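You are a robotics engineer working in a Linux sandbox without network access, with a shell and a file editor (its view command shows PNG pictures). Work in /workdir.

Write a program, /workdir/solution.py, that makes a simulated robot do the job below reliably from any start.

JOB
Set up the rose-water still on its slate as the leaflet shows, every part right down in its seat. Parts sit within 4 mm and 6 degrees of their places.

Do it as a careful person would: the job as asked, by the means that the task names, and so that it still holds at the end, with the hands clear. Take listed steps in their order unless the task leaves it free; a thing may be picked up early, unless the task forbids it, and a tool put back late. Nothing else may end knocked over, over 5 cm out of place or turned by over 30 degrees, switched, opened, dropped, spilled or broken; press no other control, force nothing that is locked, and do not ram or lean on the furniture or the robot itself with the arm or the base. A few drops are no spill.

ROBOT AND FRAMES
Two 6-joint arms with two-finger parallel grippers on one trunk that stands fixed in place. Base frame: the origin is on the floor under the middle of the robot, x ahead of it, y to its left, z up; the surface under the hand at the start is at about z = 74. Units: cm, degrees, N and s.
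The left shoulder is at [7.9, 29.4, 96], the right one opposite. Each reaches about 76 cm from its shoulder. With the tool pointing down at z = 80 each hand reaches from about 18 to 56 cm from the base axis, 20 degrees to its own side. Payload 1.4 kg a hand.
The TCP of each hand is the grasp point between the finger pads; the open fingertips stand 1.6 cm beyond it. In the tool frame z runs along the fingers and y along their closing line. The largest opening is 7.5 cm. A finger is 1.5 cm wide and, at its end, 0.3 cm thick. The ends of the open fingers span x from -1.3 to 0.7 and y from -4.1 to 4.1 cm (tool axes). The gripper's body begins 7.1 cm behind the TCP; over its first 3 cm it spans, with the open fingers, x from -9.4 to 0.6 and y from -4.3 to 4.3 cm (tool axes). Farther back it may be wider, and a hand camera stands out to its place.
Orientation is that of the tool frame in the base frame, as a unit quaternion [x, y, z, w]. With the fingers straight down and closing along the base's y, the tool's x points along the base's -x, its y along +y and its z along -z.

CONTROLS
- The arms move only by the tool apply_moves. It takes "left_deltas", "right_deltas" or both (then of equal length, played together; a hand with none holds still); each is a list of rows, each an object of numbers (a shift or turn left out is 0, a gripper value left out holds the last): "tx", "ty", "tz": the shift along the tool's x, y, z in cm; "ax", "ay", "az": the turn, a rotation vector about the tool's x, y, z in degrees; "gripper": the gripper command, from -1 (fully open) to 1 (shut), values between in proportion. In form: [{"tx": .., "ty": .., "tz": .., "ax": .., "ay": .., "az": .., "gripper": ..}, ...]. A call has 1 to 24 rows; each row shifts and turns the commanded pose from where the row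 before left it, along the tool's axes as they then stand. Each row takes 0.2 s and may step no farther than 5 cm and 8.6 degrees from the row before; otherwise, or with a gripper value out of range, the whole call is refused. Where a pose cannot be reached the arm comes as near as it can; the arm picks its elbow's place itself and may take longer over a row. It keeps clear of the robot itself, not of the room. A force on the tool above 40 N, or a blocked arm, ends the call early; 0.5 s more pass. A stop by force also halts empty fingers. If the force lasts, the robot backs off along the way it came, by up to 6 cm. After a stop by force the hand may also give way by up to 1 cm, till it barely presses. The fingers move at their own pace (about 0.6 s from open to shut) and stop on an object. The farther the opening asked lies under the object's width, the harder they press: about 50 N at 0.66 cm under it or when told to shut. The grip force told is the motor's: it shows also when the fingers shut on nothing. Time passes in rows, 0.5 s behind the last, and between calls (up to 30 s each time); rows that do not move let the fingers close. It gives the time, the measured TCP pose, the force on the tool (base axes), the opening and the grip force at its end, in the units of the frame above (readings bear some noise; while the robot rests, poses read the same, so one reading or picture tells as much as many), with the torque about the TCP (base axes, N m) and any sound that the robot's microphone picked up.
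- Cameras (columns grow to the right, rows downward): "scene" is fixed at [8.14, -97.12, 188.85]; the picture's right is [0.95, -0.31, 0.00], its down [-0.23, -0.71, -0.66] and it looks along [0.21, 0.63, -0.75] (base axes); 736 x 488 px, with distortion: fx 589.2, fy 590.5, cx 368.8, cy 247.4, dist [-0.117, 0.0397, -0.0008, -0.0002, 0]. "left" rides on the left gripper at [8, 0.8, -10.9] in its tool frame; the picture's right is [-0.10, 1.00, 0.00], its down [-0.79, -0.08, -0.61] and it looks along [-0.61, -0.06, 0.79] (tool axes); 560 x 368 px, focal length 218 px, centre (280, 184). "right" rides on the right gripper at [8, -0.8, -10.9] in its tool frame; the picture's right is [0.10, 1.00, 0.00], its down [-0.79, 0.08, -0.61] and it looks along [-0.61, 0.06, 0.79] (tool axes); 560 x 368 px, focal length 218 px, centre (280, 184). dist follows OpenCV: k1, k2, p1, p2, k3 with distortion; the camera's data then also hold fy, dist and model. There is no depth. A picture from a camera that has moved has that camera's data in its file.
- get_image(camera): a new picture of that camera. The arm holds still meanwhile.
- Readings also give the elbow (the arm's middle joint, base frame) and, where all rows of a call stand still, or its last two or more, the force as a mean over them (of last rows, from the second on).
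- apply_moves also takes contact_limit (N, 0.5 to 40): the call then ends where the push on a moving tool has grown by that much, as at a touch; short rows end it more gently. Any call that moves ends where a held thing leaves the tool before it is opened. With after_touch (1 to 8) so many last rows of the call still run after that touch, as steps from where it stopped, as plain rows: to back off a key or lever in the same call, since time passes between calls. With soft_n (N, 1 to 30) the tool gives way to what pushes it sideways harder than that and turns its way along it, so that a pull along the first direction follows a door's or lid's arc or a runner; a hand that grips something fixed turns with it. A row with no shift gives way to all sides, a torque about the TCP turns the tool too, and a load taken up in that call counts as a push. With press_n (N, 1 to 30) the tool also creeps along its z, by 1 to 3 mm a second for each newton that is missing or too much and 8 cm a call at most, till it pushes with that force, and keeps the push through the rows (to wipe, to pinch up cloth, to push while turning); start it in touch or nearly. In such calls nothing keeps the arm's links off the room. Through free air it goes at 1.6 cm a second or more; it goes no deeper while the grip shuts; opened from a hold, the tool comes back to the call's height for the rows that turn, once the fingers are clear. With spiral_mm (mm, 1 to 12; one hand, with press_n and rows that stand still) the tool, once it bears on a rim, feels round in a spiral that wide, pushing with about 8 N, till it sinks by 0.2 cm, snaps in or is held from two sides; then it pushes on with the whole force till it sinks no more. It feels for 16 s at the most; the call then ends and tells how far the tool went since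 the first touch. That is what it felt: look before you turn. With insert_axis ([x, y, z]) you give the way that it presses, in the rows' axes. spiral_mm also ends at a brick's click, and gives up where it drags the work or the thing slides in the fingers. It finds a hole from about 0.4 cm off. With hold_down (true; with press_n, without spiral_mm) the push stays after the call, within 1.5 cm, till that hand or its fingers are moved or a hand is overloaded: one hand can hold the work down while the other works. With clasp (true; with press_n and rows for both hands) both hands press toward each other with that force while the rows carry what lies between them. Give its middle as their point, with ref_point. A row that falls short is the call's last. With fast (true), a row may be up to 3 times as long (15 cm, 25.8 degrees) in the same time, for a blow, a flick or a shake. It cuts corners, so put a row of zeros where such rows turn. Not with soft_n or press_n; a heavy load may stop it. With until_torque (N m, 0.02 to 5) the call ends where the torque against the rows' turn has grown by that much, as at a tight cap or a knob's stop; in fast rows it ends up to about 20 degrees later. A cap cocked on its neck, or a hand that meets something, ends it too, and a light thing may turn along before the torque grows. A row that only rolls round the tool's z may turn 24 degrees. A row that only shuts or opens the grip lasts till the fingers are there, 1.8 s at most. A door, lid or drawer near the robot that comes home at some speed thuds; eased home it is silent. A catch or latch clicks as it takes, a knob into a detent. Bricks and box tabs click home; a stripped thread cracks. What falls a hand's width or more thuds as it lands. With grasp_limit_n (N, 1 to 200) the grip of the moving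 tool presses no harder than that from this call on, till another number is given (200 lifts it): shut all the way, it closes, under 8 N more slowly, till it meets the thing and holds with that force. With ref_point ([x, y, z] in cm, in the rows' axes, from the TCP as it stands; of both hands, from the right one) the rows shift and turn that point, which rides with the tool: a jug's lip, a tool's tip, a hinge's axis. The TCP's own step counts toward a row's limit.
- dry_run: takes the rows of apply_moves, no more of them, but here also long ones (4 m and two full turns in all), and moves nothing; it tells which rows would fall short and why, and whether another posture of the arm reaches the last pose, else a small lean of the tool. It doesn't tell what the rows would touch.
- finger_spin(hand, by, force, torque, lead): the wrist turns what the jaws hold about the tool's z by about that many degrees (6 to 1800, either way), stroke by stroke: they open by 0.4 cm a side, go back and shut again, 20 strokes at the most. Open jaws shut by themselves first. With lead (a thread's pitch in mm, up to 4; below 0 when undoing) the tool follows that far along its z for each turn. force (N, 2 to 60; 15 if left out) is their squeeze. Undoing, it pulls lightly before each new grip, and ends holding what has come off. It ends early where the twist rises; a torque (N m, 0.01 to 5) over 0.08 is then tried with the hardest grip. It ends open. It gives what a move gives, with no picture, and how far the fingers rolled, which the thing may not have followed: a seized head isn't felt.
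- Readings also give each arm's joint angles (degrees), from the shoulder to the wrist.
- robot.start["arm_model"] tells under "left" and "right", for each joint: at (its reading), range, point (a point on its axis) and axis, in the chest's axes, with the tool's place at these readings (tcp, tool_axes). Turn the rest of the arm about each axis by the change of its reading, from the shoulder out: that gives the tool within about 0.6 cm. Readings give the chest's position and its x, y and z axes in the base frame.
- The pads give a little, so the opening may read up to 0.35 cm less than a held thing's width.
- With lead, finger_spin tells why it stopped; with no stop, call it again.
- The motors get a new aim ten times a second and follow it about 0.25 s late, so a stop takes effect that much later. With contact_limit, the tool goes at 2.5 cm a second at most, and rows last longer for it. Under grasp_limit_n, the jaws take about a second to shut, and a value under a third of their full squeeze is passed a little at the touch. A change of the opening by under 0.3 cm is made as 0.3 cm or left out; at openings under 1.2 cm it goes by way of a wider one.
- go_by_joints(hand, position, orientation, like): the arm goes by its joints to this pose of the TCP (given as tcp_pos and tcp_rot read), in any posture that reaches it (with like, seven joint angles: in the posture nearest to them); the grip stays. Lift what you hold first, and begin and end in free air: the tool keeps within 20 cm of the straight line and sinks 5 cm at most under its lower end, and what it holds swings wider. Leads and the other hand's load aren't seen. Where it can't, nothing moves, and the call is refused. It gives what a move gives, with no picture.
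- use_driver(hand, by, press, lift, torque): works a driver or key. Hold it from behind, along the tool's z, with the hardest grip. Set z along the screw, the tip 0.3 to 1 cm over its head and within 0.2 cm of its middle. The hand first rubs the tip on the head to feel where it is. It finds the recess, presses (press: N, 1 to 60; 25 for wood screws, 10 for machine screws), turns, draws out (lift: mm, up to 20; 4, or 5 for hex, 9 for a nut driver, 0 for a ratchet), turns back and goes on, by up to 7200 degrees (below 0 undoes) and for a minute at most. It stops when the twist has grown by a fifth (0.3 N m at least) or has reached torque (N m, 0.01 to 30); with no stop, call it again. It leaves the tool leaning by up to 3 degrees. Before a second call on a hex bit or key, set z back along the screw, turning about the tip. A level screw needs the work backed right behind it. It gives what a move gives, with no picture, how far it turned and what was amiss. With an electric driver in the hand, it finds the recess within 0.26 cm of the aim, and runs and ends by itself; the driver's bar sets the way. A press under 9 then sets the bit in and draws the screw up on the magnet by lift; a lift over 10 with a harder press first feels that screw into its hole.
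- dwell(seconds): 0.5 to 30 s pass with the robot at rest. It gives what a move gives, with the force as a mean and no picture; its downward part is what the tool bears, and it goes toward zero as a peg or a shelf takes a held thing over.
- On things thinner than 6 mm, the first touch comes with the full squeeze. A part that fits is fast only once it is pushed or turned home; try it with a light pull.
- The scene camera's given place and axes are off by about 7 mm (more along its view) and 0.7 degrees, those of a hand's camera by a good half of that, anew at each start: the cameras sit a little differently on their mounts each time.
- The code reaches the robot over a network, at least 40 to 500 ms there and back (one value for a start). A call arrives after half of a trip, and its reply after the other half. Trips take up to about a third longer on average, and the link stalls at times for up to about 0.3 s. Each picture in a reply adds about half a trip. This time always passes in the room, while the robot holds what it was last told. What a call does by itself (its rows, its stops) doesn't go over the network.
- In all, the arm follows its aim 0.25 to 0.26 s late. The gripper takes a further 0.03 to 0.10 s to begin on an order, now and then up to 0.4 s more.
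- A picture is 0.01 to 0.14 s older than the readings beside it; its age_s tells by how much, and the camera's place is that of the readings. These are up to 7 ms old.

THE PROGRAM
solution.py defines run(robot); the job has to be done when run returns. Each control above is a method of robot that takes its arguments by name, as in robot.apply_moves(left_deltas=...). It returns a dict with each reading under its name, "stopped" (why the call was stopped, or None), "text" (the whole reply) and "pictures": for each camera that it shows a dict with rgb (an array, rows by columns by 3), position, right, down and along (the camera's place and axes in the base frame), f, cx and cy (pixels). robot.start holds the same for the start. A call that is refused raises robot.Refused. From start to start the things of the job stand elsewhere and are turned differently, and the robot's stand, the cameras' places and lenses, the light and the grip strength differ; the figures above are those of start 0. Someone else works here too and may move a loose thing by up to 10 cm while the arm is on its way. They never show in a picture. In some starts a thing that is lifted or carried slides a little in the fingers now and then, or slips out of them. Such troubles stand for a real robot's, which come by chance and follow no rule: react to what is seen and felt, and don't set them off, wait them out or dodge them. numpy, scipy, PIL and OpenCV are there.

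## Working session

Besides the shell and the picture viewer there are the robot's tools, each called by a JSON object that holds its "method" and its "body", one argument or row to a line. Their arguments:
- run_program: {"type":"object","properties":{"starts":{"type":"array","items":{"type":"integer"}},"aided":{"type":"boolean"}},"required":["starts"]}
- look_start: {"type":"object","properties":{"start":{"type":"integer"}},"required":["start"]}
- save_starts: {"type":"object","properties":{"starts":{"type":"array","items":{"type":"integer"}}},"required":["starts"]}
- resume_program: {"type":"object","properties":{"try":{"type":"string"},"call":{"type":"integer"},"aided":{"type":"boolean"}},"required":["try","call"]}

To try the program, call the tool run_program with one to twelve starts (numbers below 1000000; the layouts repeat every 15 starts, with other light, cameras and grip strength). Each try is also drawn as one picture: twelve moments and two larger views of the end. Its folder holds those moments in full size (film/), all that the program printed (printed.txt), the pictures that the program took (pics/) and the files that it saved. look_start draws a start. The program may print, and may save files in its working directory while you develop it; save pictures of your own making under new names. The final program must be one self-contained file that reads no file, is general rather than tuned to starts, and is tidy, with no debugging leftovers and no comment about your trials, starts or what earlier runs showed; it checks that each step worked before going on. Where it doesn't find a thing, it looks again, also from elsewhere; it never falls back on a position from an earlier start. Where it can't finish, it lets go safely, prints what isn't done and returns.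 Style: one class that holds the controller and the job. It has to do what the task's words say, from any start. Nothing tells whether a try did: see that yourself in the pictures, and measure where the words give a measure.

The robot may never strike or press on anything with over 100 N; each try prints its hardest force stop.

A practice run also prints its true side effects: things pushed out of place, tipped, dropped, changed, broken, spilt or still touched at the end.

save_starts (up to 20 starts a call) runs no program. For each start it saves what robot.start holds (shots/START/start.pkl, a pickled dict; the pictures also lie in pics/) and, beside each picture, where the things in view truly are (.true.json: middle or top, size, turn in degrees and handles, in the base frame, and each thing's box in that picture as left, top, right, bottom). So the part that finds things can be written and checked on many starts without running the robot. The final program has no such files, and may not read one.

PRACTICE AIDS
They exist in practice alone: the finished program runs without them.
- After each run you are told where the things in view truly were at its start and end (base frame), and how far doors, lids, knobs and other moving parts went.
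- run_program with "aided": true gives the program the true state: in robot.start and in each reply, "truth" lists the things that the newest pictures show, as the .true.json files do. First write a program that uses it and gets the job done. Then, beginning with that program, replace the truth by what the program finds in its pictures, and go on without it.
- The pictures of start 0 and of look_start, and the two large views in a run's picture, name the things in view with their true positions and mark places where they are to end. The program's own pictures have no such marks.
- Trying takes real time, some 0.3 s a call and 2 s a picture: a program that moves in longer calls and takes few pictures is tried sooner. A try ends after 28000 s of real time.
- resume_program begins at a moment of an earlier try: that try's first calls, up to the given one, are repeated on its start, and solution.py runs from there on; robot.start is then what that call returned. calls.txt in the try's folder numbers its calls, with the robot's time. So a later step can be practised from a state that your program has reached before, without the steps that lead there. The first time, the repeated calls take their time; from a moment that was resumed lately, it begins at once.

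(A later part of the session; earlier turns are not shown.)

```bash
cd /workdir && cat src/a_geo.py src/c_arm.py
```

```text
"""Sets up the rose-water still on its slate in the order of the leaflet.

Every part has a small solid model. The hand cameras' pictures are matched against the models' edges, and one
Kalman filter keeps both the parts' poses and the arms' own errors. A planner picks grasps and paths that keep
clear of everything seen. Each part is lined up over its seat under both cameras, lowered, let go and checked.
Units are cm and degrees; twists hold cm and radians.
"""
from contextlib import suppress
from functools import partial
from types import SimpleNamespace as Record

import cv2
import numpy as np
from scipy.linalg import block_diag
from scipy.ndimage import maximum_filter1d
from scipy.sparse.csgraph import dijkstra
from scipy.spatial import ConvexHull, cKDTree
from scipy.spatial.transform import Rotation

X, Y, Z = np.eye(3)
inv, norm = np.linalg.inv, np.linalg.norm


# ---------------------------------------------------------------------------------------------------- poses

def unit(v):
    v = np.asarray(v, float)
    return v / np.maximum(norm(v, axis=-1, keepdims=True), 1e-12)


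def skew(v):
    return np.cross(np.eye(3), v)


def turn(axis, degrees):
    """The rotation about an axis, or one for each angle of an array."""
    K, a = skew(unit(axis)), np.radians(degrees)[..., None, None]
    return np.eye(3) + np.sin(a) * K + (1 - np.cos(a)) * (K @ K)


def pose(p=(0, 0, 0), R=np.eye(3)):
    p, R = np.asarray(p, float), np.asarray(R)
    T = np.zeros(np.broadcast_shapes(p.shape[:-1], R.shape[:-2]) + (4, 4))
    T[..., :3, :3], T[..., :3, 3], T[..., 3, 3] = R, p, 1
    return T


def spin(degrees):
    return pose(R=turn(Z, degrees))


def carry(T, points):
    return np.asarray(points, float) @ np.swapaxes(T[..., :3, :3], -1, -2) + T[..., None, :3, 3]


def twist(v, pivot=np.zeros(3)):
    R = Rotation.from_rotvec(v[..., 3:]).as_matrix()
    return pose(v[..., :3] + pivot - R @ pivot, R)


def untwist(T):
    return np.r_[T[:3, 3], Rotation.from_matrix(T[:3, :3]).as_rotvec()]


def adjoint(T):
    R = T[:3, :3]
    return np.block([[R, skew(T[:3, 3]) @ R], [np.zeros((3, 3)), R]])


def angle(a, b):
    return np.degrees(np.arccos(np.clip((unit(a) * unit(b)).sum(-1), -1, 1)))


def grid(*axes):
    return np.stack(np.meshgrid(*axes, indexing='ij'), -1).reshape(-1, len(axes))


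def ring(count):
    a = (np.arange(count) + 0.5) * 2 * np.pi / count
    return np.c_[np.cos(a), np.sin(a), np.zeros(count)]


def spread(points, spacing):
    """Indices of a subset of the points that lie about so far apart."""
    return np.unique(np.floor(points / spacing).astype(int), axis=0, return_index=True)[1]


# --------------------------------------------------------------------------------------------------- solids

def segment_distance(points, a, b):
    d = b - a
    length2 = (d * d).sum(1)
    along = points @ d.T - (a * d).sum(1)
    t = np.clip(along / length2, 0, 1)
    square = (points ** 2).sum(1)[:, None] - 2 * points @ a.T + (a * a).sum(1) - t * (2 * along - t * length2)
    return np.sqrt(np.maximum(square.min(1), 0))


def lathe(paint, profile, at=(0, 0, 0)):
    """A turned solid; the profile lists radius, height, radius, height ... with the outer side going up."""
    a = np.reshape(np.array(profile, float), (-1, 2))
    b, at = np.roll(a, -1, 0), np.array(at, float)
    real = (a[:, 0] > 0) | (b[:, 0] > 0)
    normal = unit((b - a)[:, ::-1] * [1, -1])
    sharp = (normal * np.roll(normal, 1, 0)).sum(1) < 0.85
    creases, hoops, skin = [], [], []
    for i in np.flatnonzero(real):
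        if sharp[i] and a[i, 0] > 0:
            c = ring(int(14 + 14 * a[i, 0]))
            creases.append(np.c_[at + c * a[i, 0] + Z * a[i, 1], np.cross(Z, c)])
        j = (i + 1) % len(a)
        first = normal[i] if sharp[i] else unit(normal[i] + normal[i - 1])
        last = normal[i] if sharp[j] else unit(normal[i] + normal[j])
        count = int(norm(b[i] - a[i]) / 0.25 + 0.7)
        for k in range(count):
            t = (k + 0.5) / count
            (r, z), n = a[i] + t * (b[i] - a[i]), unit(first + t * (last - first))
            if n[0] > 0.05:
                hoops.append(np.r_[at + Z * z, Z, r, n])
            if k % 2 == 0:
                c = ring(int(5 + 11 * r))
                skin.append(np.c_[at + c * r + Z * z, c * n[0] + Z * n[1]])
    step, low = 0.025, np.array([0, a[:, 1].min() - 1.5])
    size = ((a.max(0) + 1.5 - low) / step).astype(int)
    q = low + (grid(*map(np.arange, size)) + 0.5) * step
    slope = (b[:, 0] - a[:, 0]) / np.where(a[:, 1] == b[:, 1], 1, b[:, 1] - a[:, 1])
    crossed = ((a[:, 1] > q[:, 1:]) != (b[:, 1] > q[:, 1:])) & (q[:, :1] < a[:, 0] + (q[:, 1:] - a[:, 1]) * slope)
    table = (segment_distance(q, a[real], b[real]) * (1 - 2 * (crossed.sum(1) % 2))).reshape(size)

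    def distance(points):
        r, z = np.hypot(points[:, 0] - at[0], points[:, 1] - at[1]) / step, (points[:, 2] - at[2] - low[1]) / step
        i, j = np.minimum(r, size[0] - 1), np.clip(z, 0, size[1] - 1)
        near, beyond = table[i.astype(int), j.astype(int)], np.hypot(r - i, z - j) * step
        return np.where(beyond > 0, np.sqrt(near ** 2 + beyond * (beyond + 2.9)), near)

    return Record(paint=paint, creases=creases, hoops=hoops, skin=skin, distance=distance)


def tube(paint, radius, path):
    """A round bar along a path."""
    path = np.reshape(np.array(path, float), (-1, 3))
    run = np.r_[0, np.cumsum(norm(np.diff(path, axis=0), axis=1))]
    centres = np.array([np.interp(np.arange(0.15, run[-1], 0.35), run, c) for c in path.T]).T
    axes = unit(np.gradient(centres, axis=0))
    u = unit(np.cross(axes, [0.61, 0.53, 0.59]))
    normals = [(c * u + s * np.cross(axes, u))[::2] for c, s, _ in ring(6)]
    return Record(paint=paint, creases=[], hoops=[np.r_[c, a, radius, 1, 0] for c, a in zip(centres, axes)],
                  skin=[np.c_[centres[::2] + radius * n, n] for n in normals],
                  distance=lambda points: segment_distance(points, path[:-1], path[1:]) - radius)


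def block(paint, corners):
    """The convex solid round the corners."""
    corners = np.reshape(np.array(corners, float), (-1, 3))
    hull = ConvexHull(corners)
    planes = hull.equations
    creases, skin = [], []
    for i, face in enumerate(hull.simplices):
        for k, j in enumerate(hull.neighbors[i]):
            if j > i and planes[i, :3] @ planes[j, :3] < 0.9:
                a, b = corners[np.delete(face, k)]
                count = int(norm(b - a) ** 0.75 / 0.3) + 1
                t = (np.arange(count)[:, None] + 0.5) / count
                creases.append(np.c_[a + t * (b - a), np.tile(unit(b - a), (count, 1))])
        a, b, c = corners[face]
        count = int(norm(np.cross(b - a, c - a)) ** 0.9) + 1
        w = (np.arange(1, count + 1)[:, None] * [0.7549, 0.5698] + 0.5) % 1
        w = np.where(w.sum(1, keepdims=True) > 1, 1 - w, w)
        skin.append(np.c_[a + w @ [b - a, c - a], np.tile(planes[i, :3], (count, 1))])
    planes = np.unique(planes.round(6), axis=0)
    low, high = corners.min(0), corners.max(0)

    def distance(points):
        d = (points @ planes[:, :3].T + planes[:, 3]).max(1)
        return np.where(d > 0, np.maximum(d, norm(points - np.clip(points, low, high), axis=1)), d)

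    return Record(paint=paint, creases=creases, hoops=[], skin=skin, distance=distance)


def box(paint, *spans):
    return block(paint, grid(*spans))


def solid(*pieces):
    """Joins pieces into one body with its sharp edges, smooth hoops, surface points and distance function."""
    def distance(points):
        return np.min([p.distance(points) for p in pieces], axis=0)

    def gather(field, width):
        rows = [np.vstack(getattr(p, field) + [np.zeros((0, width))]) for p in pieces]
        return np.vstack(rows), np.repeat([p.paint for p in pieces], [len(r) for r in rows])

    creases, hoops, (skin, paint) = gather('creases', 6)[0], gather('hoops', 9)[0], gather('skin', 6)
    outer = distance(skin[:, :3] + 0.05 * skin[:, 3:]) > 0
    cloud = np.vstack([creases[:, :3], skin[outer, :3]])
    low, high = cloud.min(0), cloud.max(0)
    shells = [np.vstack(p.creases + p.skin)[:, :3] for p in pieces]
    return Record(creases=creases, hoops=hoops, skin=skin[outer], paint=paint[outer], distance=distance, cloud=cloud,
                  shells=[points[ConvexHull(points).vertices] for points in shells],
                  low=low, high=high, centre=(low + high) / 2, radius=norm(cloud - (low + high) / 2, axis=1).max())


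def outline(body, eye):
    """Points and tangents of the edges that a body could show to an eye given in the body's frame."""
    centre, axis, r, nr, nz = np.split(body.hoops, [3, 6, 7, 8], axis=1)
    height = ((eye - centre) * axis).sum(1, keepdims=True)
    out = eye - centre - height * axis
    cos = (r - nz * height / nr) / np.maximum(norm(out, axis=1, keepdims=True), 1e-6)
    rows = [body.creases]
    for side in (1, -1):
        radial = cos * unit(out) + side * np.sqrt(np.maximum(1 - cos ** 2, 0)) * np.cross(axis, unit(out))
        points = centre + r * radial
        rows.append(np.c_[points, unit(np.cross(nr * radial + nz * axis, points - eye))][abs(cos[:, 0]) < 1])
    return np.vstack(rows)


def blocked(body, eye, points, margin=0.0):
    """Whether the body, grown by the margin, stands between each point and the eye (all in the body's frame)."""
    far = norm(eye - points, axis=1)
    ray = (eye - points) / far[:, None] + 1e-9
    a, b = (body.low - margin - 0.1 - points) / ray, (body.high + margin + 0.1 - points) / ray
    t, end = np.maximum(np.minimum(a, b).max(1), 0.1), np.minimum(np.maximum(a, b).min(1), far)
    hit = np.zeros(len(points), bool)
    live = np.flatnonzero(t < end)
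    while len(live):
        d = body.distance(points[live] + t[live, None] * ray[live]) - margin
        hit[live] = d < -0.02
        t[live] += np.maximum(d, 0.08)
        live = live[~hit[live] & (t[live] < end[live])]
    return hit


# --------------------------------------------------------------------------------------------------- the arms

UPPER_ARM, FOREARM, FOREARM_BEND, WRIST = 26.4, 25.224, 13.76, 7.4
HAND = np.array([4.41, 0, 16.63])
DOWN = np.diag([-1.0, 1, -1])
LOWEST, HIGHEST = np.array([-85, -60, 21, -85, 18, -114]), np.array([85, 112, 168, 85, 162, 114])
STIFFNESS = np.radians([80, 80, 80, 10, 10, 10])
FINGER_BALLS, HAND_BALLS, ARM_BALLS = 54, 79, 88
ARMS_APART = np.array([0, 0, 0, 4.5, 0])  # the robot won't bring its arms closer together than this
DRAG, DRAG_SPREAD = np.array([[0.25, 0.9, 0.5, 0.5, 0.3, 0.35], [0.08, 0.2, 0.3, 0.3, 0.1, 0.1]])


def forward(arm, q):
    """The tool's pose at joint angles q, and a point on each joint's axis and its direction."""
    q = np.moveaxis(np.asarray(q, float), -1, 0)
    plane = turn(Z, -arm.side * q[0])
    lower = plane @ turn(Y, q[1] + q[2] + q[3] - 180)
    R = lower @ turn(X, arm.side * (q[4] - 90)) @ turn(Z, arm.side * q[5]) @ DOWN
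    shoulder = arm.root + 2 * plane[..., 0]
    elbow = shoulder + UPPER_ARM * (plane @ turn(Y, q[1]))[..., 2]
    wrist = elbow + FOREARM * (plane @ turn(Y, q[1] + q[2] - FOREARM_BEND))[..., 2]
    hand = wrist - WRIST * lower[..., 2]
    points = [arm.root + 0 * hand, shoulder, elbow, wrist, hand, hand]
    axes = [-arm.side * plane[..., 2], *[plane[..., 1]] * 3, arm.side * lower[..., 0], -arm.side * R[..., 2]]
    return pose(hand + R @ HAND, R), np.stack(points, -2), np.stack(axes, -2)


def backward(arm, T):
    """The joint angles for tool poses; nan where they are out of reach."""
    R = T[..., :3, :3]
    hand = T[..., :3, 3] - R @ HAND - arm.root
    heading = np.degrees(np.arctan2(hand[..., 1], hand[..., 0]))
    M = turn(Z, -heading) @ R @ DOWN
    pitch = np.arctan2(M[..., 0, 2], M[..., 2, 2]) + np.pi
    out = np.hypot(hand[..., 0], hand[..., 1]) - 2 - WRIST * np.sin(pitch)
    up = hand[..., 2] - WRIST * np.cos(pitch)
    cos = (out ** 2 + up ** 2 - UPPER_ARM ** 2 - FOREARM ** 2) / (2 * UPPER_ARM * FOREARM)
    bend = np.arccos(np.where(abs(cos) <= 1, cos, np.nan))
    lean = np.degrees(np.arctan2(out, up) - np.arctan2(FOREARM * np.sin(bend), UPPER_ARM + FOREARM * cos))
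    elbow = np.degrees(bend) + FOREARM_BEND
    return np.stack([-arm.side * heading, lean, elbow, np.degrees(pitch) - lean - elbow,
                     90 - arm.side * np.degrees(np.arcsin(np.clip(M[..., 1, 2], -1, 1))),
                     arm.side * np.degrees(np.arctan2(M[..., 1, 0], M[..., 1, 1]))], -1)


def burden(arm, q):
    """Roughly the torque of the arm's own weight on each joint, in N m."""
    T, points, axes = forward(arm, q)
    masses = [(points[..., j:j + 2, :].mean(-2), kg, j) for j, kg in ((1, 1.4), (2, 0.9), (3, 0.45))]
    masses.append((points[..., 4, :] + 6 * T[..., :3, 2], 1.0, 4))
    return sum((axes * np.cross(at[..., None, :] - points, -0.0981 * kg * Z)).sum(-1) * (np.arange(6) <= last)
               for at, kg, last in masses)


def tool_turn(heading, pitch, roll=0.0):
    """The tool leaning by pitch from straight down toward a heading, with its camera below."""
    return turn(Z, heading) @ turn(Y, -np.asarray(pitch)) @ DOWN @ turn(Z, roll)


def strain(q):
    """How awkward postures are; inf at the joints' ends."""
    spare = np.minimum(q - LOWEST, HIGHEST - q)
    cost = (np.maximum(1 - spare / 14, 0) ** 2).sum(-1) + ((q[..., 4] - 90) / 90) ** 2 + (q[..., 5] / 150) ** 2
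    cost += 2 * np.maximum(1 - (q[..., 2] - LOWEST[2]) / 28, 0) ** 2
    return np.where((spare > 0).all(-1), cost, np.inf)


def hand_balls(side, width):
    """Balls that fill a hand, in the tool's frame: x, y, z, radius and the gap each should keep."""
    balls = []
    for z in (1.47, 0.8, 0.1, -0.7, -1.5, -2.4, -3.5, -4.8, -6.2):
        r, front, back, gap = (np.interp(-z, [-1.6, 1.5, 6.3], v) for v in
                               ([.13, .38, 1.3], [.62, .7, .7], [-.2, -2.9, -7.1], [.3, .5, 1]))
        balls += [(x, s * (width / 2 + r), z, r, gap) for x in np.linspace(back + r, front - r, 3) for s in (1, -1)]
    balls += [(x, y, -8.5, 1.7, 1.2) for x in (-1, -3.3, -5.6, -7.9) for y in (-3.2, 0, 3.2)]
    balls += [(x, s * y, z, 1, 0.8) for x, y, z in ((-8.7, 3.6, -7.8), (-7.6, width / 2 + 2.3, -7)) for s in (1, -1)]
    balls += [(x, 0.1 * side * x, -13 + 0.15 * x, 0.8, 1.2) for x in (0, 1.5, 3, 4.5, 6, 7.5)]
    return np.array(balls + [(8.6, 0.85 * side, -11.7, 1.45, 1), (-4.4, 0, -12.5, 3.4, 1.5), (-4.4, 0, -16.6, 4.3, 2)])


def link_balls(joints):
    """Balls along the forearm and the upper arm, given the points on the joints' axes."""
    shares = np.array([(0, 0, 1 - t, t) for t in np.linspace(1, 0, 6)] + [(0, t, 1 - t, 0) for t in (.25, .5, .75)])
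    centres = shares @ joints[..., :4, :]
    return np.concatenate([centres, np.broadcast_to([4.4, 2], centres.shape[:-1] + (2,))], -1)
```

```bash
cd /workdir && cat src/e_grips.py src/f_class.py
```

```text
# --------------------------------------------------------------------------------------------- seats and grips

def step(part, base, x, z, clear, *mouths, turns=0):
    """A part sits at x, z on its base, comes down from clear above that, and enters a mouth at each further height.

    A part that isn't free to face any way has so many turns that are alike.
    """
    return Record(part=part, base=base, bearers=[base] + [COIL] * (part == PIPE), seat=pose([x, 0, z]), clear=clear,
                  mouths=mouths, turns=turns)


STEPS = {s.part: s for s in (
    step(BURNER, SLATE, -7.5, 1.96, 3, 0.5), step(BOTTLE, SLATE, 8.5, 1.9, 3.5, 0.5),
    step(WICK, BURNER, 0, 2.12, 3.5, 1.0), step(CONE, BOTTLE, 0, 4.75, 4.3, 1.8),
    step(STOVE, SLATE, -7.5, 1.89, 7.5, 0.5), step(TRIPOD, SLATE, 8.5, 1.82, 11, 0.8, turns=3),
    step(BOILER, STOVE, 0, 7.0, 3.5, 1.0, turns=2), step(POT, TRIPOD, 0, 11.32, 3, 0.55),
    step(SIEVE, BOILER, 0, 7.0, 4.3, 1.8), step(COIL, POT, 0, -1.3, 11, 5.5, 2.4),
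    step(COLUMN, BOILER, 0, 8.0, 4, 0.8), step(HELMET, COLUMN, 0, 5.02, 3.3, 0.8),
    step(PIPE, HELMET, 8, 0.6, 3.5, 1.2, turns=1), step(DIAL, PIPE, -8, 8.54, 3.7, 1.5))}
PUSH, RUBS = 1.0, (0.17, 0.33)

# For things that aren't round: the turn after which they look alike, and the turns that colours can't tell apart.
UNROUND = {SLATE: (360, [0, 180]), LEAFLET: (360, [0]), STEPPED: (360, [0, 180]), DRILLED: (180, [0]), PIPE: (360, [0]),
           BOILER: (180, range(0, 180, 15)), TRIPOD: (120, range(0, 120, 10)), COIL: (90, range(0, 360, 45))}
ROUNDS = [(LEAFLET, STOVE, TRIPOD), (DRILLED, STEPPED, BOILER, POT), (PIPE, HELMET, COLUMN, COIL, BURNER, BOTTLE),
          (SIEVE, CONE, DIAL, WICK)]
# Where a hand goes to look over the table: heading, distance, height, pitch and the heading that it looks toward.
SURVEY = [(22, 28, 102, 12), (30, 39, 97, 28, -38), (2, 42, 100, 18), (-22, 36, 98, 26, 35), (-28, 38, 102, 24),
          (-45, 30, 102, 12), (-5, 25, 101, 5)]
MOST_VIEWS = 44
RACKED = pose(0.6 * Z)
STANDS = [(PIPE, STEPPED, RACKED), (WICK, DRILLED, pose([9.75, 0, 2.4])), (WICK, DRILLED, pose([-9.75, 0, 2.4]))]


def hold(frame, gap, aside=0, slant=0, toll=0):
    """Pads so far apart on a frame's z (or at a height on the part's axis) or aside of it, the hand either way round.

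    They close across that line or at a slant to it. A makeshift hold has a toll; one over 4 is so rough that
    the part may shift as the pads close.
    """
    frame = pose(frame * Z) if np.isscalar(frame) else frame
    return [(frame, pose(y * Y, turn(X, a)), gap, toll) for y, a in sorted({(aside, slant), (-aside, -slant)})]


HOLDS = {
    BURNER: hold(1.7, 5.4),
    BOTTLE: hold(3.2, 3.76) + hold(6.05, 1.84),
    WICK: (hold(1.6, 2.2) + hold(1.85, 2.2) + hold(1.3, 2.2, toll=1) + hold(0.5, 1.3, toll=3)
           + hold(1.45, 3, -0.16, 65, toll=5)),
    CONE: (hold(3.4, 4) + hold(1, 0.9, toll=3) + hold(3.5, 0.15, 1.94, toll=4) + hold(1.9, 4.5, 0.78, 60, toll=5)
           + hold(3, 1.9, 1.3, 110, toll=9)),
    STOVE: hold(7, 0.3, 5.3) + hold(1, 0.23, 5.27, toll=2),
    TRIPOD: hold(11.1, 1.8, 4.3),
    BOILER: hold(8.2, 5.9),
    POT: hold(6.6, 0.22, 4.05),
    SIEVE: hold(2.25, 1.2) + hold(0.12, 5.2, toll=4),
    COIL: hold(10.8, 1.9) + hold(1.3, 0.86),
    COLUMN: (hold(3.5, 5.74) + hold(5, 5.74) + hold(5.6, 5.94) + hold(0.9, 6.1, toll=3) + hold(4.9, 0.25, 2.8, toll=4)
             + hold(2.9, 5.8, 2.4, 90, toll=4)),
    HELMET: hold(6.1, 1.9) + hold(0.6, 5.9, toll=6),
    PIPE: (hold(pose([-8, 0, 9.3]), 1.3) + hold(pose([8, 0, 2.7]), 1.14)
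           + hold(pose([0, 0, 7.02], turn(Y, 103.8)), 1.14)),
    DIAL: (hold(2.6, 3.5) + hold(2.3, 3.5, toll=1) + hold(1, 0.4, toll=4) + hold(2.6, 1, 1.2, 90, toll=4)
           + hold(1.57, 3.45, 0.82, 58, toll=5))}
SQUEEZE = {BOTTLE: 32, CONE: 22, DIAL: 25, WICK: 35, SIEVE: 35}
WEIGHTS = {STOVE: 1.9, TRIPOD: 1.1, BOILER: 1.7, POT: 0.9, COIL: 0.8, COLUMN: 0.5, HELMET: 0.6, BURNER: 0.5}
TIPPY = (COIL, CONE, DIAL)
SPINS, APPROACH, LIFT, SHOVE = 36, 5.5, 4, 4.2
# The pipe as a hook, nose down by some degrees, with the tip that hooks at the origin and its other end toward -x.
HOOKS = ([pose(R=turn(Y, a)) @ pose(-8 * X) for a in (0, 12, 24)]
         + [pose(R=turn(Y, a) @ turn(Z, 180)) @ pose([8, 0, -5]) for a in (25, 35)])
EASY_REACH = 64
ALL_ROUND = spin(np.arange(SPINS)[:, None] * 360 / SPINS)


def make_grips(name, body):
    """The hand's poses in a part's frame, by spin and kind, with their costs and each kind's gap between the pads."""
    pitches = np.arange(-172, 181, 8) if name in (PIPE, COIL) else np.r_[-170:-100:10, -100:100:5, 100:181:10]
    depths = [(0, 0, 0), (0, 0.6, 0.2), (0.25, 1.1, 0.7)] + [(0.3, 1.35, 2)] * (name in (COLUMN, CONE, DIAL, WICK))
    kinds = [(frame, pads @ pose(R=tool_turn(0, pitch)) @ pose([-x, 0, -z]), gap, cost + toll, toll > 4)
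             for frame, pads, gap, toll in HOLDS[name] for pitch in pitches for x, z, cost in depths]
    frames, local, gaps, costs, rough = map(np.array, zip(*kinds))
    hands, clear = frames @ ALL_ROUND @ local, True
    for widths, least in ((opening(gaps), 0.2), (gaps, -0.7)):
        balls = np.array([hand_balls(0, width) for width in widths])
        room = np.array([body.distance(carry(T, balls[..., :3]).reshape(-1, 3)).reshape(len(gaps), -1) for T in hands])
        clear &= ((room - balls[..., 3]) / balls[..., 4]).min(-1) > least
    some = clear.any(0)
    return Record(name=name, T=hands[:, some], gap=gaps[some], rough=rough[some],
                  cost=np.where(clear, costs, np.inf)[:, some])


def middle(thing, T):
    return carry(T, [thing.body.centre])[0]


def opening(gap, spare=3.0):
    return np.minimum(gap + spare, 7.5)


def cheapest(*plans):
    return min(filter(None, plans), key=lambda plan: plan.total, default=None)


def touching(body, R):
    return pose(-(body.cloud @ R[2]).min() * Z, R)


def resting_poses(name, body, doubt=0.0):
    """The poses in which a part lies still on a flat top at z = 0, with some doubt as to where its weight is."""
    if name == PIPE:
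        return [touching(body, turn(X, 94.6 * side) @ turn(Z, -1.5 * side)) for side in (1, -1)]
    r, z = np.hypot(*body.cloud[:, :2].T), body.cloud[:, 2]
    outlines = np.r_[np.c_[r, z], np.c_[-r, z]].round(2)
    hull, weight = ConvexHull(outlines), np.array([0, body.skin[:, 2].mean()])
    poses = {0: np.eye(4)}
    for (a, b), (nr, nz, offset) in zip(outlines[hull.simplices], hull.equations):
        if nr > -0.01 and -doubt < (weight - a) @ unit(b - a) < norm(b - a) + doubt and norm(b - a) > 1 - doubt:
            tilt = np.degrees(np.arctan2(abs(nr), -nz))
            poses.setdefault(round(tilt / 6), pose(-offset * Z, turn(Y, tilt)))
    return list(poses.values())


def table_poses(thing, fallen):
    """The poses, turned every way, in which a thing may be met on a flat top; only tippy ones fall by themselves."""
    rests = resting_poses(thing.name, thing.body, 0.3 * fallen) if thing.name in STEPS else [np.eye(4)]
    return [spin(a) @ T for T in rests if fallen or T[2, 2] > (-0.99 if thing.name in TIPPY else 0.99)
            for a in np.arange(0, UNROUND.get(thing.name, [1])[0] if abs(T[2, 2]) > 0.99 else 360,
                               np.clip(60 / thing.body.radius, 4, 30))]


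def stances(name, body):
    """The poses in which a part may be left on a flat top: its resting poses, and leans from which it falls to one."""
    found, weight = [], [body.skin[:, :3].mean(0)]
    for T in resting_poses(name, body):
        rest, upright = T[2, 2], T[2, 2] > 0.99
        if rest < -0.99 or upright and name in (COIL, DIAL):
            continue
        found.append(Record(T=T, rest=rest, steady=True, cost=6 * (name in TIPPY) if upright else 1.5))
        for a in (-55, -30, 30, 55)[2 * upright:] if name != PIPE else ():
            leans = [touching(body, R) for R in turn(Y, np.linspace(0, 1.2 * a, 7)) @ T[:3, :3]]
            if (np.diff([carry(lean, weight)[0, 2] for lean in leans]) > 0).all():
                found.append(Record(T=leans[5], rest=rest, steady=False, cost=abs(a) / 30))
    for stance in found:
        stance.T = pose(-carry(stance.T, [body.centre])[0] * [1, 1, 0]) @ stance.T
    return found


def surface(body, rng, count=900):
    """So many random points on a body's sharp edges, and twice as many on its faces."""
    edges, faces = rng.choice(body.creases, count), rng.choice(body.skin, 2 * count)
    return np.vstack([edges[:, :3] + edges[:, 3:] * rng.uniform(-0.17, 0.17, (count, 1)),
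                      faces[:, :3] + np.cross(faces[:, 3:], rng.uniform(-0.25, 0.25, (2 * count, 3)))])


def pad_contacts(points):
    """How closing pads would meet points given in tool frames: the gap, its middle, and the risk of slipping off."""
    x, y, z = np.moveaxis(points.astype(np.float32), -1, 0)
    depth = np.minimum(np.minimum(1.55 - z, 0.62 - x), np.minimum(1.6 + x - z, 3.5 - abs(y)))
    reach = np.array([[np.where(depth > least, side * y, -9) for side in (1, -1)] for least in (0, 0.3, 0.55, 0.8)])
    outer, inner, *deeper = reach.max(-1)
    a, b = points[np.arange(len(points)), reach[0].argmax(-1)]
    slope = np.degrees(np.arctan((outer - inner).max(0) / 0.3)) + angle(a - b, Y) / 2 + 90 * (inner.sum(0) < 0.5)
    shallow = 8 * np.minimum(outer - deeper, 0.6).max(1).sum(0)
    return outer.sum(0).clip(0), (a + b)[:, 1] / 2 * (outer.sum(0) > 0), slope + shallow


def box_distance(points, low, high):
    return norm(points - np.clip(points, low, high), axis=-1)


def ball_distance(points, balls):
    square = (points ** 2).sum(1)[:, None] - 2 * points @ balls[:, :3].T + (balls[:, :3] ** 2).sum(1)
    return (np.sqrt(np.maximum(square, 0)) - balls[:, 3]).min(1)


# ---------------------------------------------------------------------------------------------------- the job

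def sigmas(shift, degrees):
    """The covariance of a twist with these spreads, given for all three axes or for each."""
    return np.diag(np.r_[np.broadcast_to(shift, 3), np.radians(np.broadcast_to(degrees, 3))] ** 2)


ARM_ERRORS = [np.diag(np.radians([0.8, 0.8, 0.8, 3.5, 3.5, 2.5]) ** 2),
              np.diag(np.radians([0.05, 0.06, 0.1, 0.5, 0.7, 0.3]) ** 2),
              sigmas(0.9, 0.9), sigmas(0.07, 0.22), sigmas(0.35, 0.45)]
WANDER = slice(18, 24)


class Setback(Exception):
    """A step didn't go as planned."""


class StillBuilder:
    """Sees, plans and moves for the whole job."""

    def __init__(self, robot):
        self.robot = robot
        self.rng = np.random.default_rng(1)
        self.fingers = {side: make_finger(side) for side in (1, -1)}
        self.palm = solid(box('black', (-9.6, 1), (-6.4, 6.4), (-11, -6)))
        self.things = {name: Record(name=name, body=body, T=None, holder=None, misses=0, laid=0,
                                    at=slice(6 * i, 6 * i + 6))
                       for i, (name, body) in enumerate(make_bodies().items(), 10)}
        for name in STEPS:
            self.things[name].grips = make_grips(name, self.things[name].body)
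        self.arms = [Record(name=name, side=side, root=np.array([6, 30 * side, 96.0]), at=slice(at, at + 30),
                            held=None, gap=0, table=[], seen_at=np.eye(4), lag=np.c_[np.zeros(6), DRAG],
                            lag_doubt=np.array([np.diag([1, s ** 2]) for s in DRAG_SPREAD]))
                     for name, side, at in (('left', 1, 0), ('right', -1, 30))]
        self.x = np.zeros(60 + 6 * len(self.things))
        self.P = block_diag(*ARM_ERRORS * 2, np.zeros((len(self.x) - 60,) * 2))
        self.seated, self.inland, self.lost = [], None, {}
        self.shoved = self.racking = False
        self.read(robot.start)
        for arm in self.arms:
            arm.aim = arm.q
            arm.mount = inv(forward(arm, arm.q)[0]) @ self.camera_reading(robot.start['pictures'][arm.name])

    # ------------------------------------------------------------------------------------------ what is known
    # The state holds five sixes for each arm (joint offsets, joint give under load, the base's place, a slowly
    # wandering rest and the camera's mount) and a twist for each thing, which rides with the hand that holds it.

    def read(self, reply):
        for arm in self.arms:
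            turned = Rotation.from_quat(reply[arm.name + '_tcp_rot']).as_matrix()
            arm.q = backward(arm, pose(reply[arm.name + '_tcp_pos'], turned))
            if np.isnan(arm.q).any():
                arm.q = np.delete(np.array(reply[arm.name + '_joint angles'], float), 2)
            arm.width = reply[arm.name + '_grip_width']
        return reply

    @staticmethod
    def camera_reading(picture):
        axes = np.array([picture['right'], picture['down'], picture['along']], float).T
        return pose(picture['position'], Rotation.from_matrix(axes).as_matrix())

    def other(self, arm):
        return self.arms[arm is self.arms[0]]

    def posture(self, arm, q):
        """The hand's true pose at joint readings q, and the true points and axes of the joints."""
        offsets, give, base, wander, _ = self.x[arm.at].reshape(5, 6)
        T, points, axes = forward(arm, q + np.degrees(offsets + give * burden(arm, q)))
        base = twist(base, arm.root)
        return base @ T @ twist(wander), carry(base, points), axes

    def hand(self, arm):
        return self.posture(arm, arm.q)[0]

    def joints_for(self, arm, T):
        """The joint readings at which the hand truly has the poses T."""
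        offsets, give, base, wander, _ = self.x[arm.at].reshape(5, 6)
        q = backward(arm, inv(twist(base, arm.root)) @ T @ inv(twist(wander)))
        q = np.where(q[..., 2:3] > FOREARM_BEND + 7, q, np.nan) - np.degrees(offsets)
        return q - np.degrees(give * burden(arm, q))

    def hand_link(self, arm, q):
        """The hand's pose, and its twist in the base frame for each change of the state."""
        T, points, axes = self.posture(arm, q)
        joints = np.c_[np.cross(points, axes), axes].T
        A = np.zeros((6, len(self.x)))
        A[:, arm.at][:, :24] = np.hstack([joints, joints * burden(arm, q), adjoint(pose(arm.root)), adjoint(T)])
        return T, A

    def linked(self, parent, T, at):
        """The pose and twists of something that sits at T on a parent, with its own twist in the state."""
        T, A = parent[0] @ T @ twist(self.x[at]), parent[1].copy()
        A[:, at] = adjoint(T)
        return T, A

    def parent_link(self, arm):
        return self.hand_link(arm, arm.q) if arm else (np.eye(4), np.zeros((6, len(self.x))))

    def place(self, thing):
        return self.hand(thing.holder) @ thing.T if thing.holder else thing.T

    def settle_state(self):
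        for thing in self.things.values():
            if thing.T is not None:
                thing.T = thing.T @ twist(self.x[thing.at])
            self.x[thing.at] = 0

    def belief(self):
        """A copy of the whole estimate, to go back to."""
        return self.x.copy(), self.P.copy(), [t.T for t in self.things.values()], [arm.seen_at for arm in self.arms]

    def believe(self, belief):
        self.x, self.P = belief[0].copy(), belief[1].copy()
        for thing, T in zip(self.things.values(), belief[2]):
            thing.T = T
        for arm, T in zip(self.arms, belief[3]):
            arm.seen_at = T

    def put(self, thing, T, covariance):
        """Starts a thing's estimate afresh."""
        thing.T, thing.misses = T, 0
        self.P[thing.at], self.P[:, thing.at] = 0, 0
        self.loosen(thing, covariance)

    def loosen(self, thing, covariance):
        self.P[thing.at, thing.at] += covariance

    def jolt(self, arm, scale):
        """Allows for the play in an arm's joints, which a touch shifts without the readings showing it."""
        self.P[arm.at, arm.at][WANDER, WANDER] += sigmas(0.08, 0.25) * scale ** 2

    def hand_over(self, thing, arm):
        """From now on the thing rides with that arm's hand, or with none."""
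        T, A = self.linked(self.parent_link(thing.holder), thing.T, thing.at)
        parent = self.parent_link(arm)
        F = np.eye(len(self.x))
        F[thing.at] = adjoint(inv(T)) @ (A - parent[1])
        self.P = F @ self.P @ F.T
        for hand in filter(None, (thing.holder, arm)):
            hand.held = thing if hand is arm else None
            hand.lag_doubt[:, 0, 0] += 0.1
        thing.T, thing.holder = inv(parent[0]) @ T, arm

    def learn(self, A, error, noise):
        """Takes in a measurement that is off by the error and changes by A with the state."""
        gain = self.P @ A.T @ inv(A @ self.P @ A.T + noise)
        self.x += gain @ error
        self.P = self.P - gain @ A @ self.P
```

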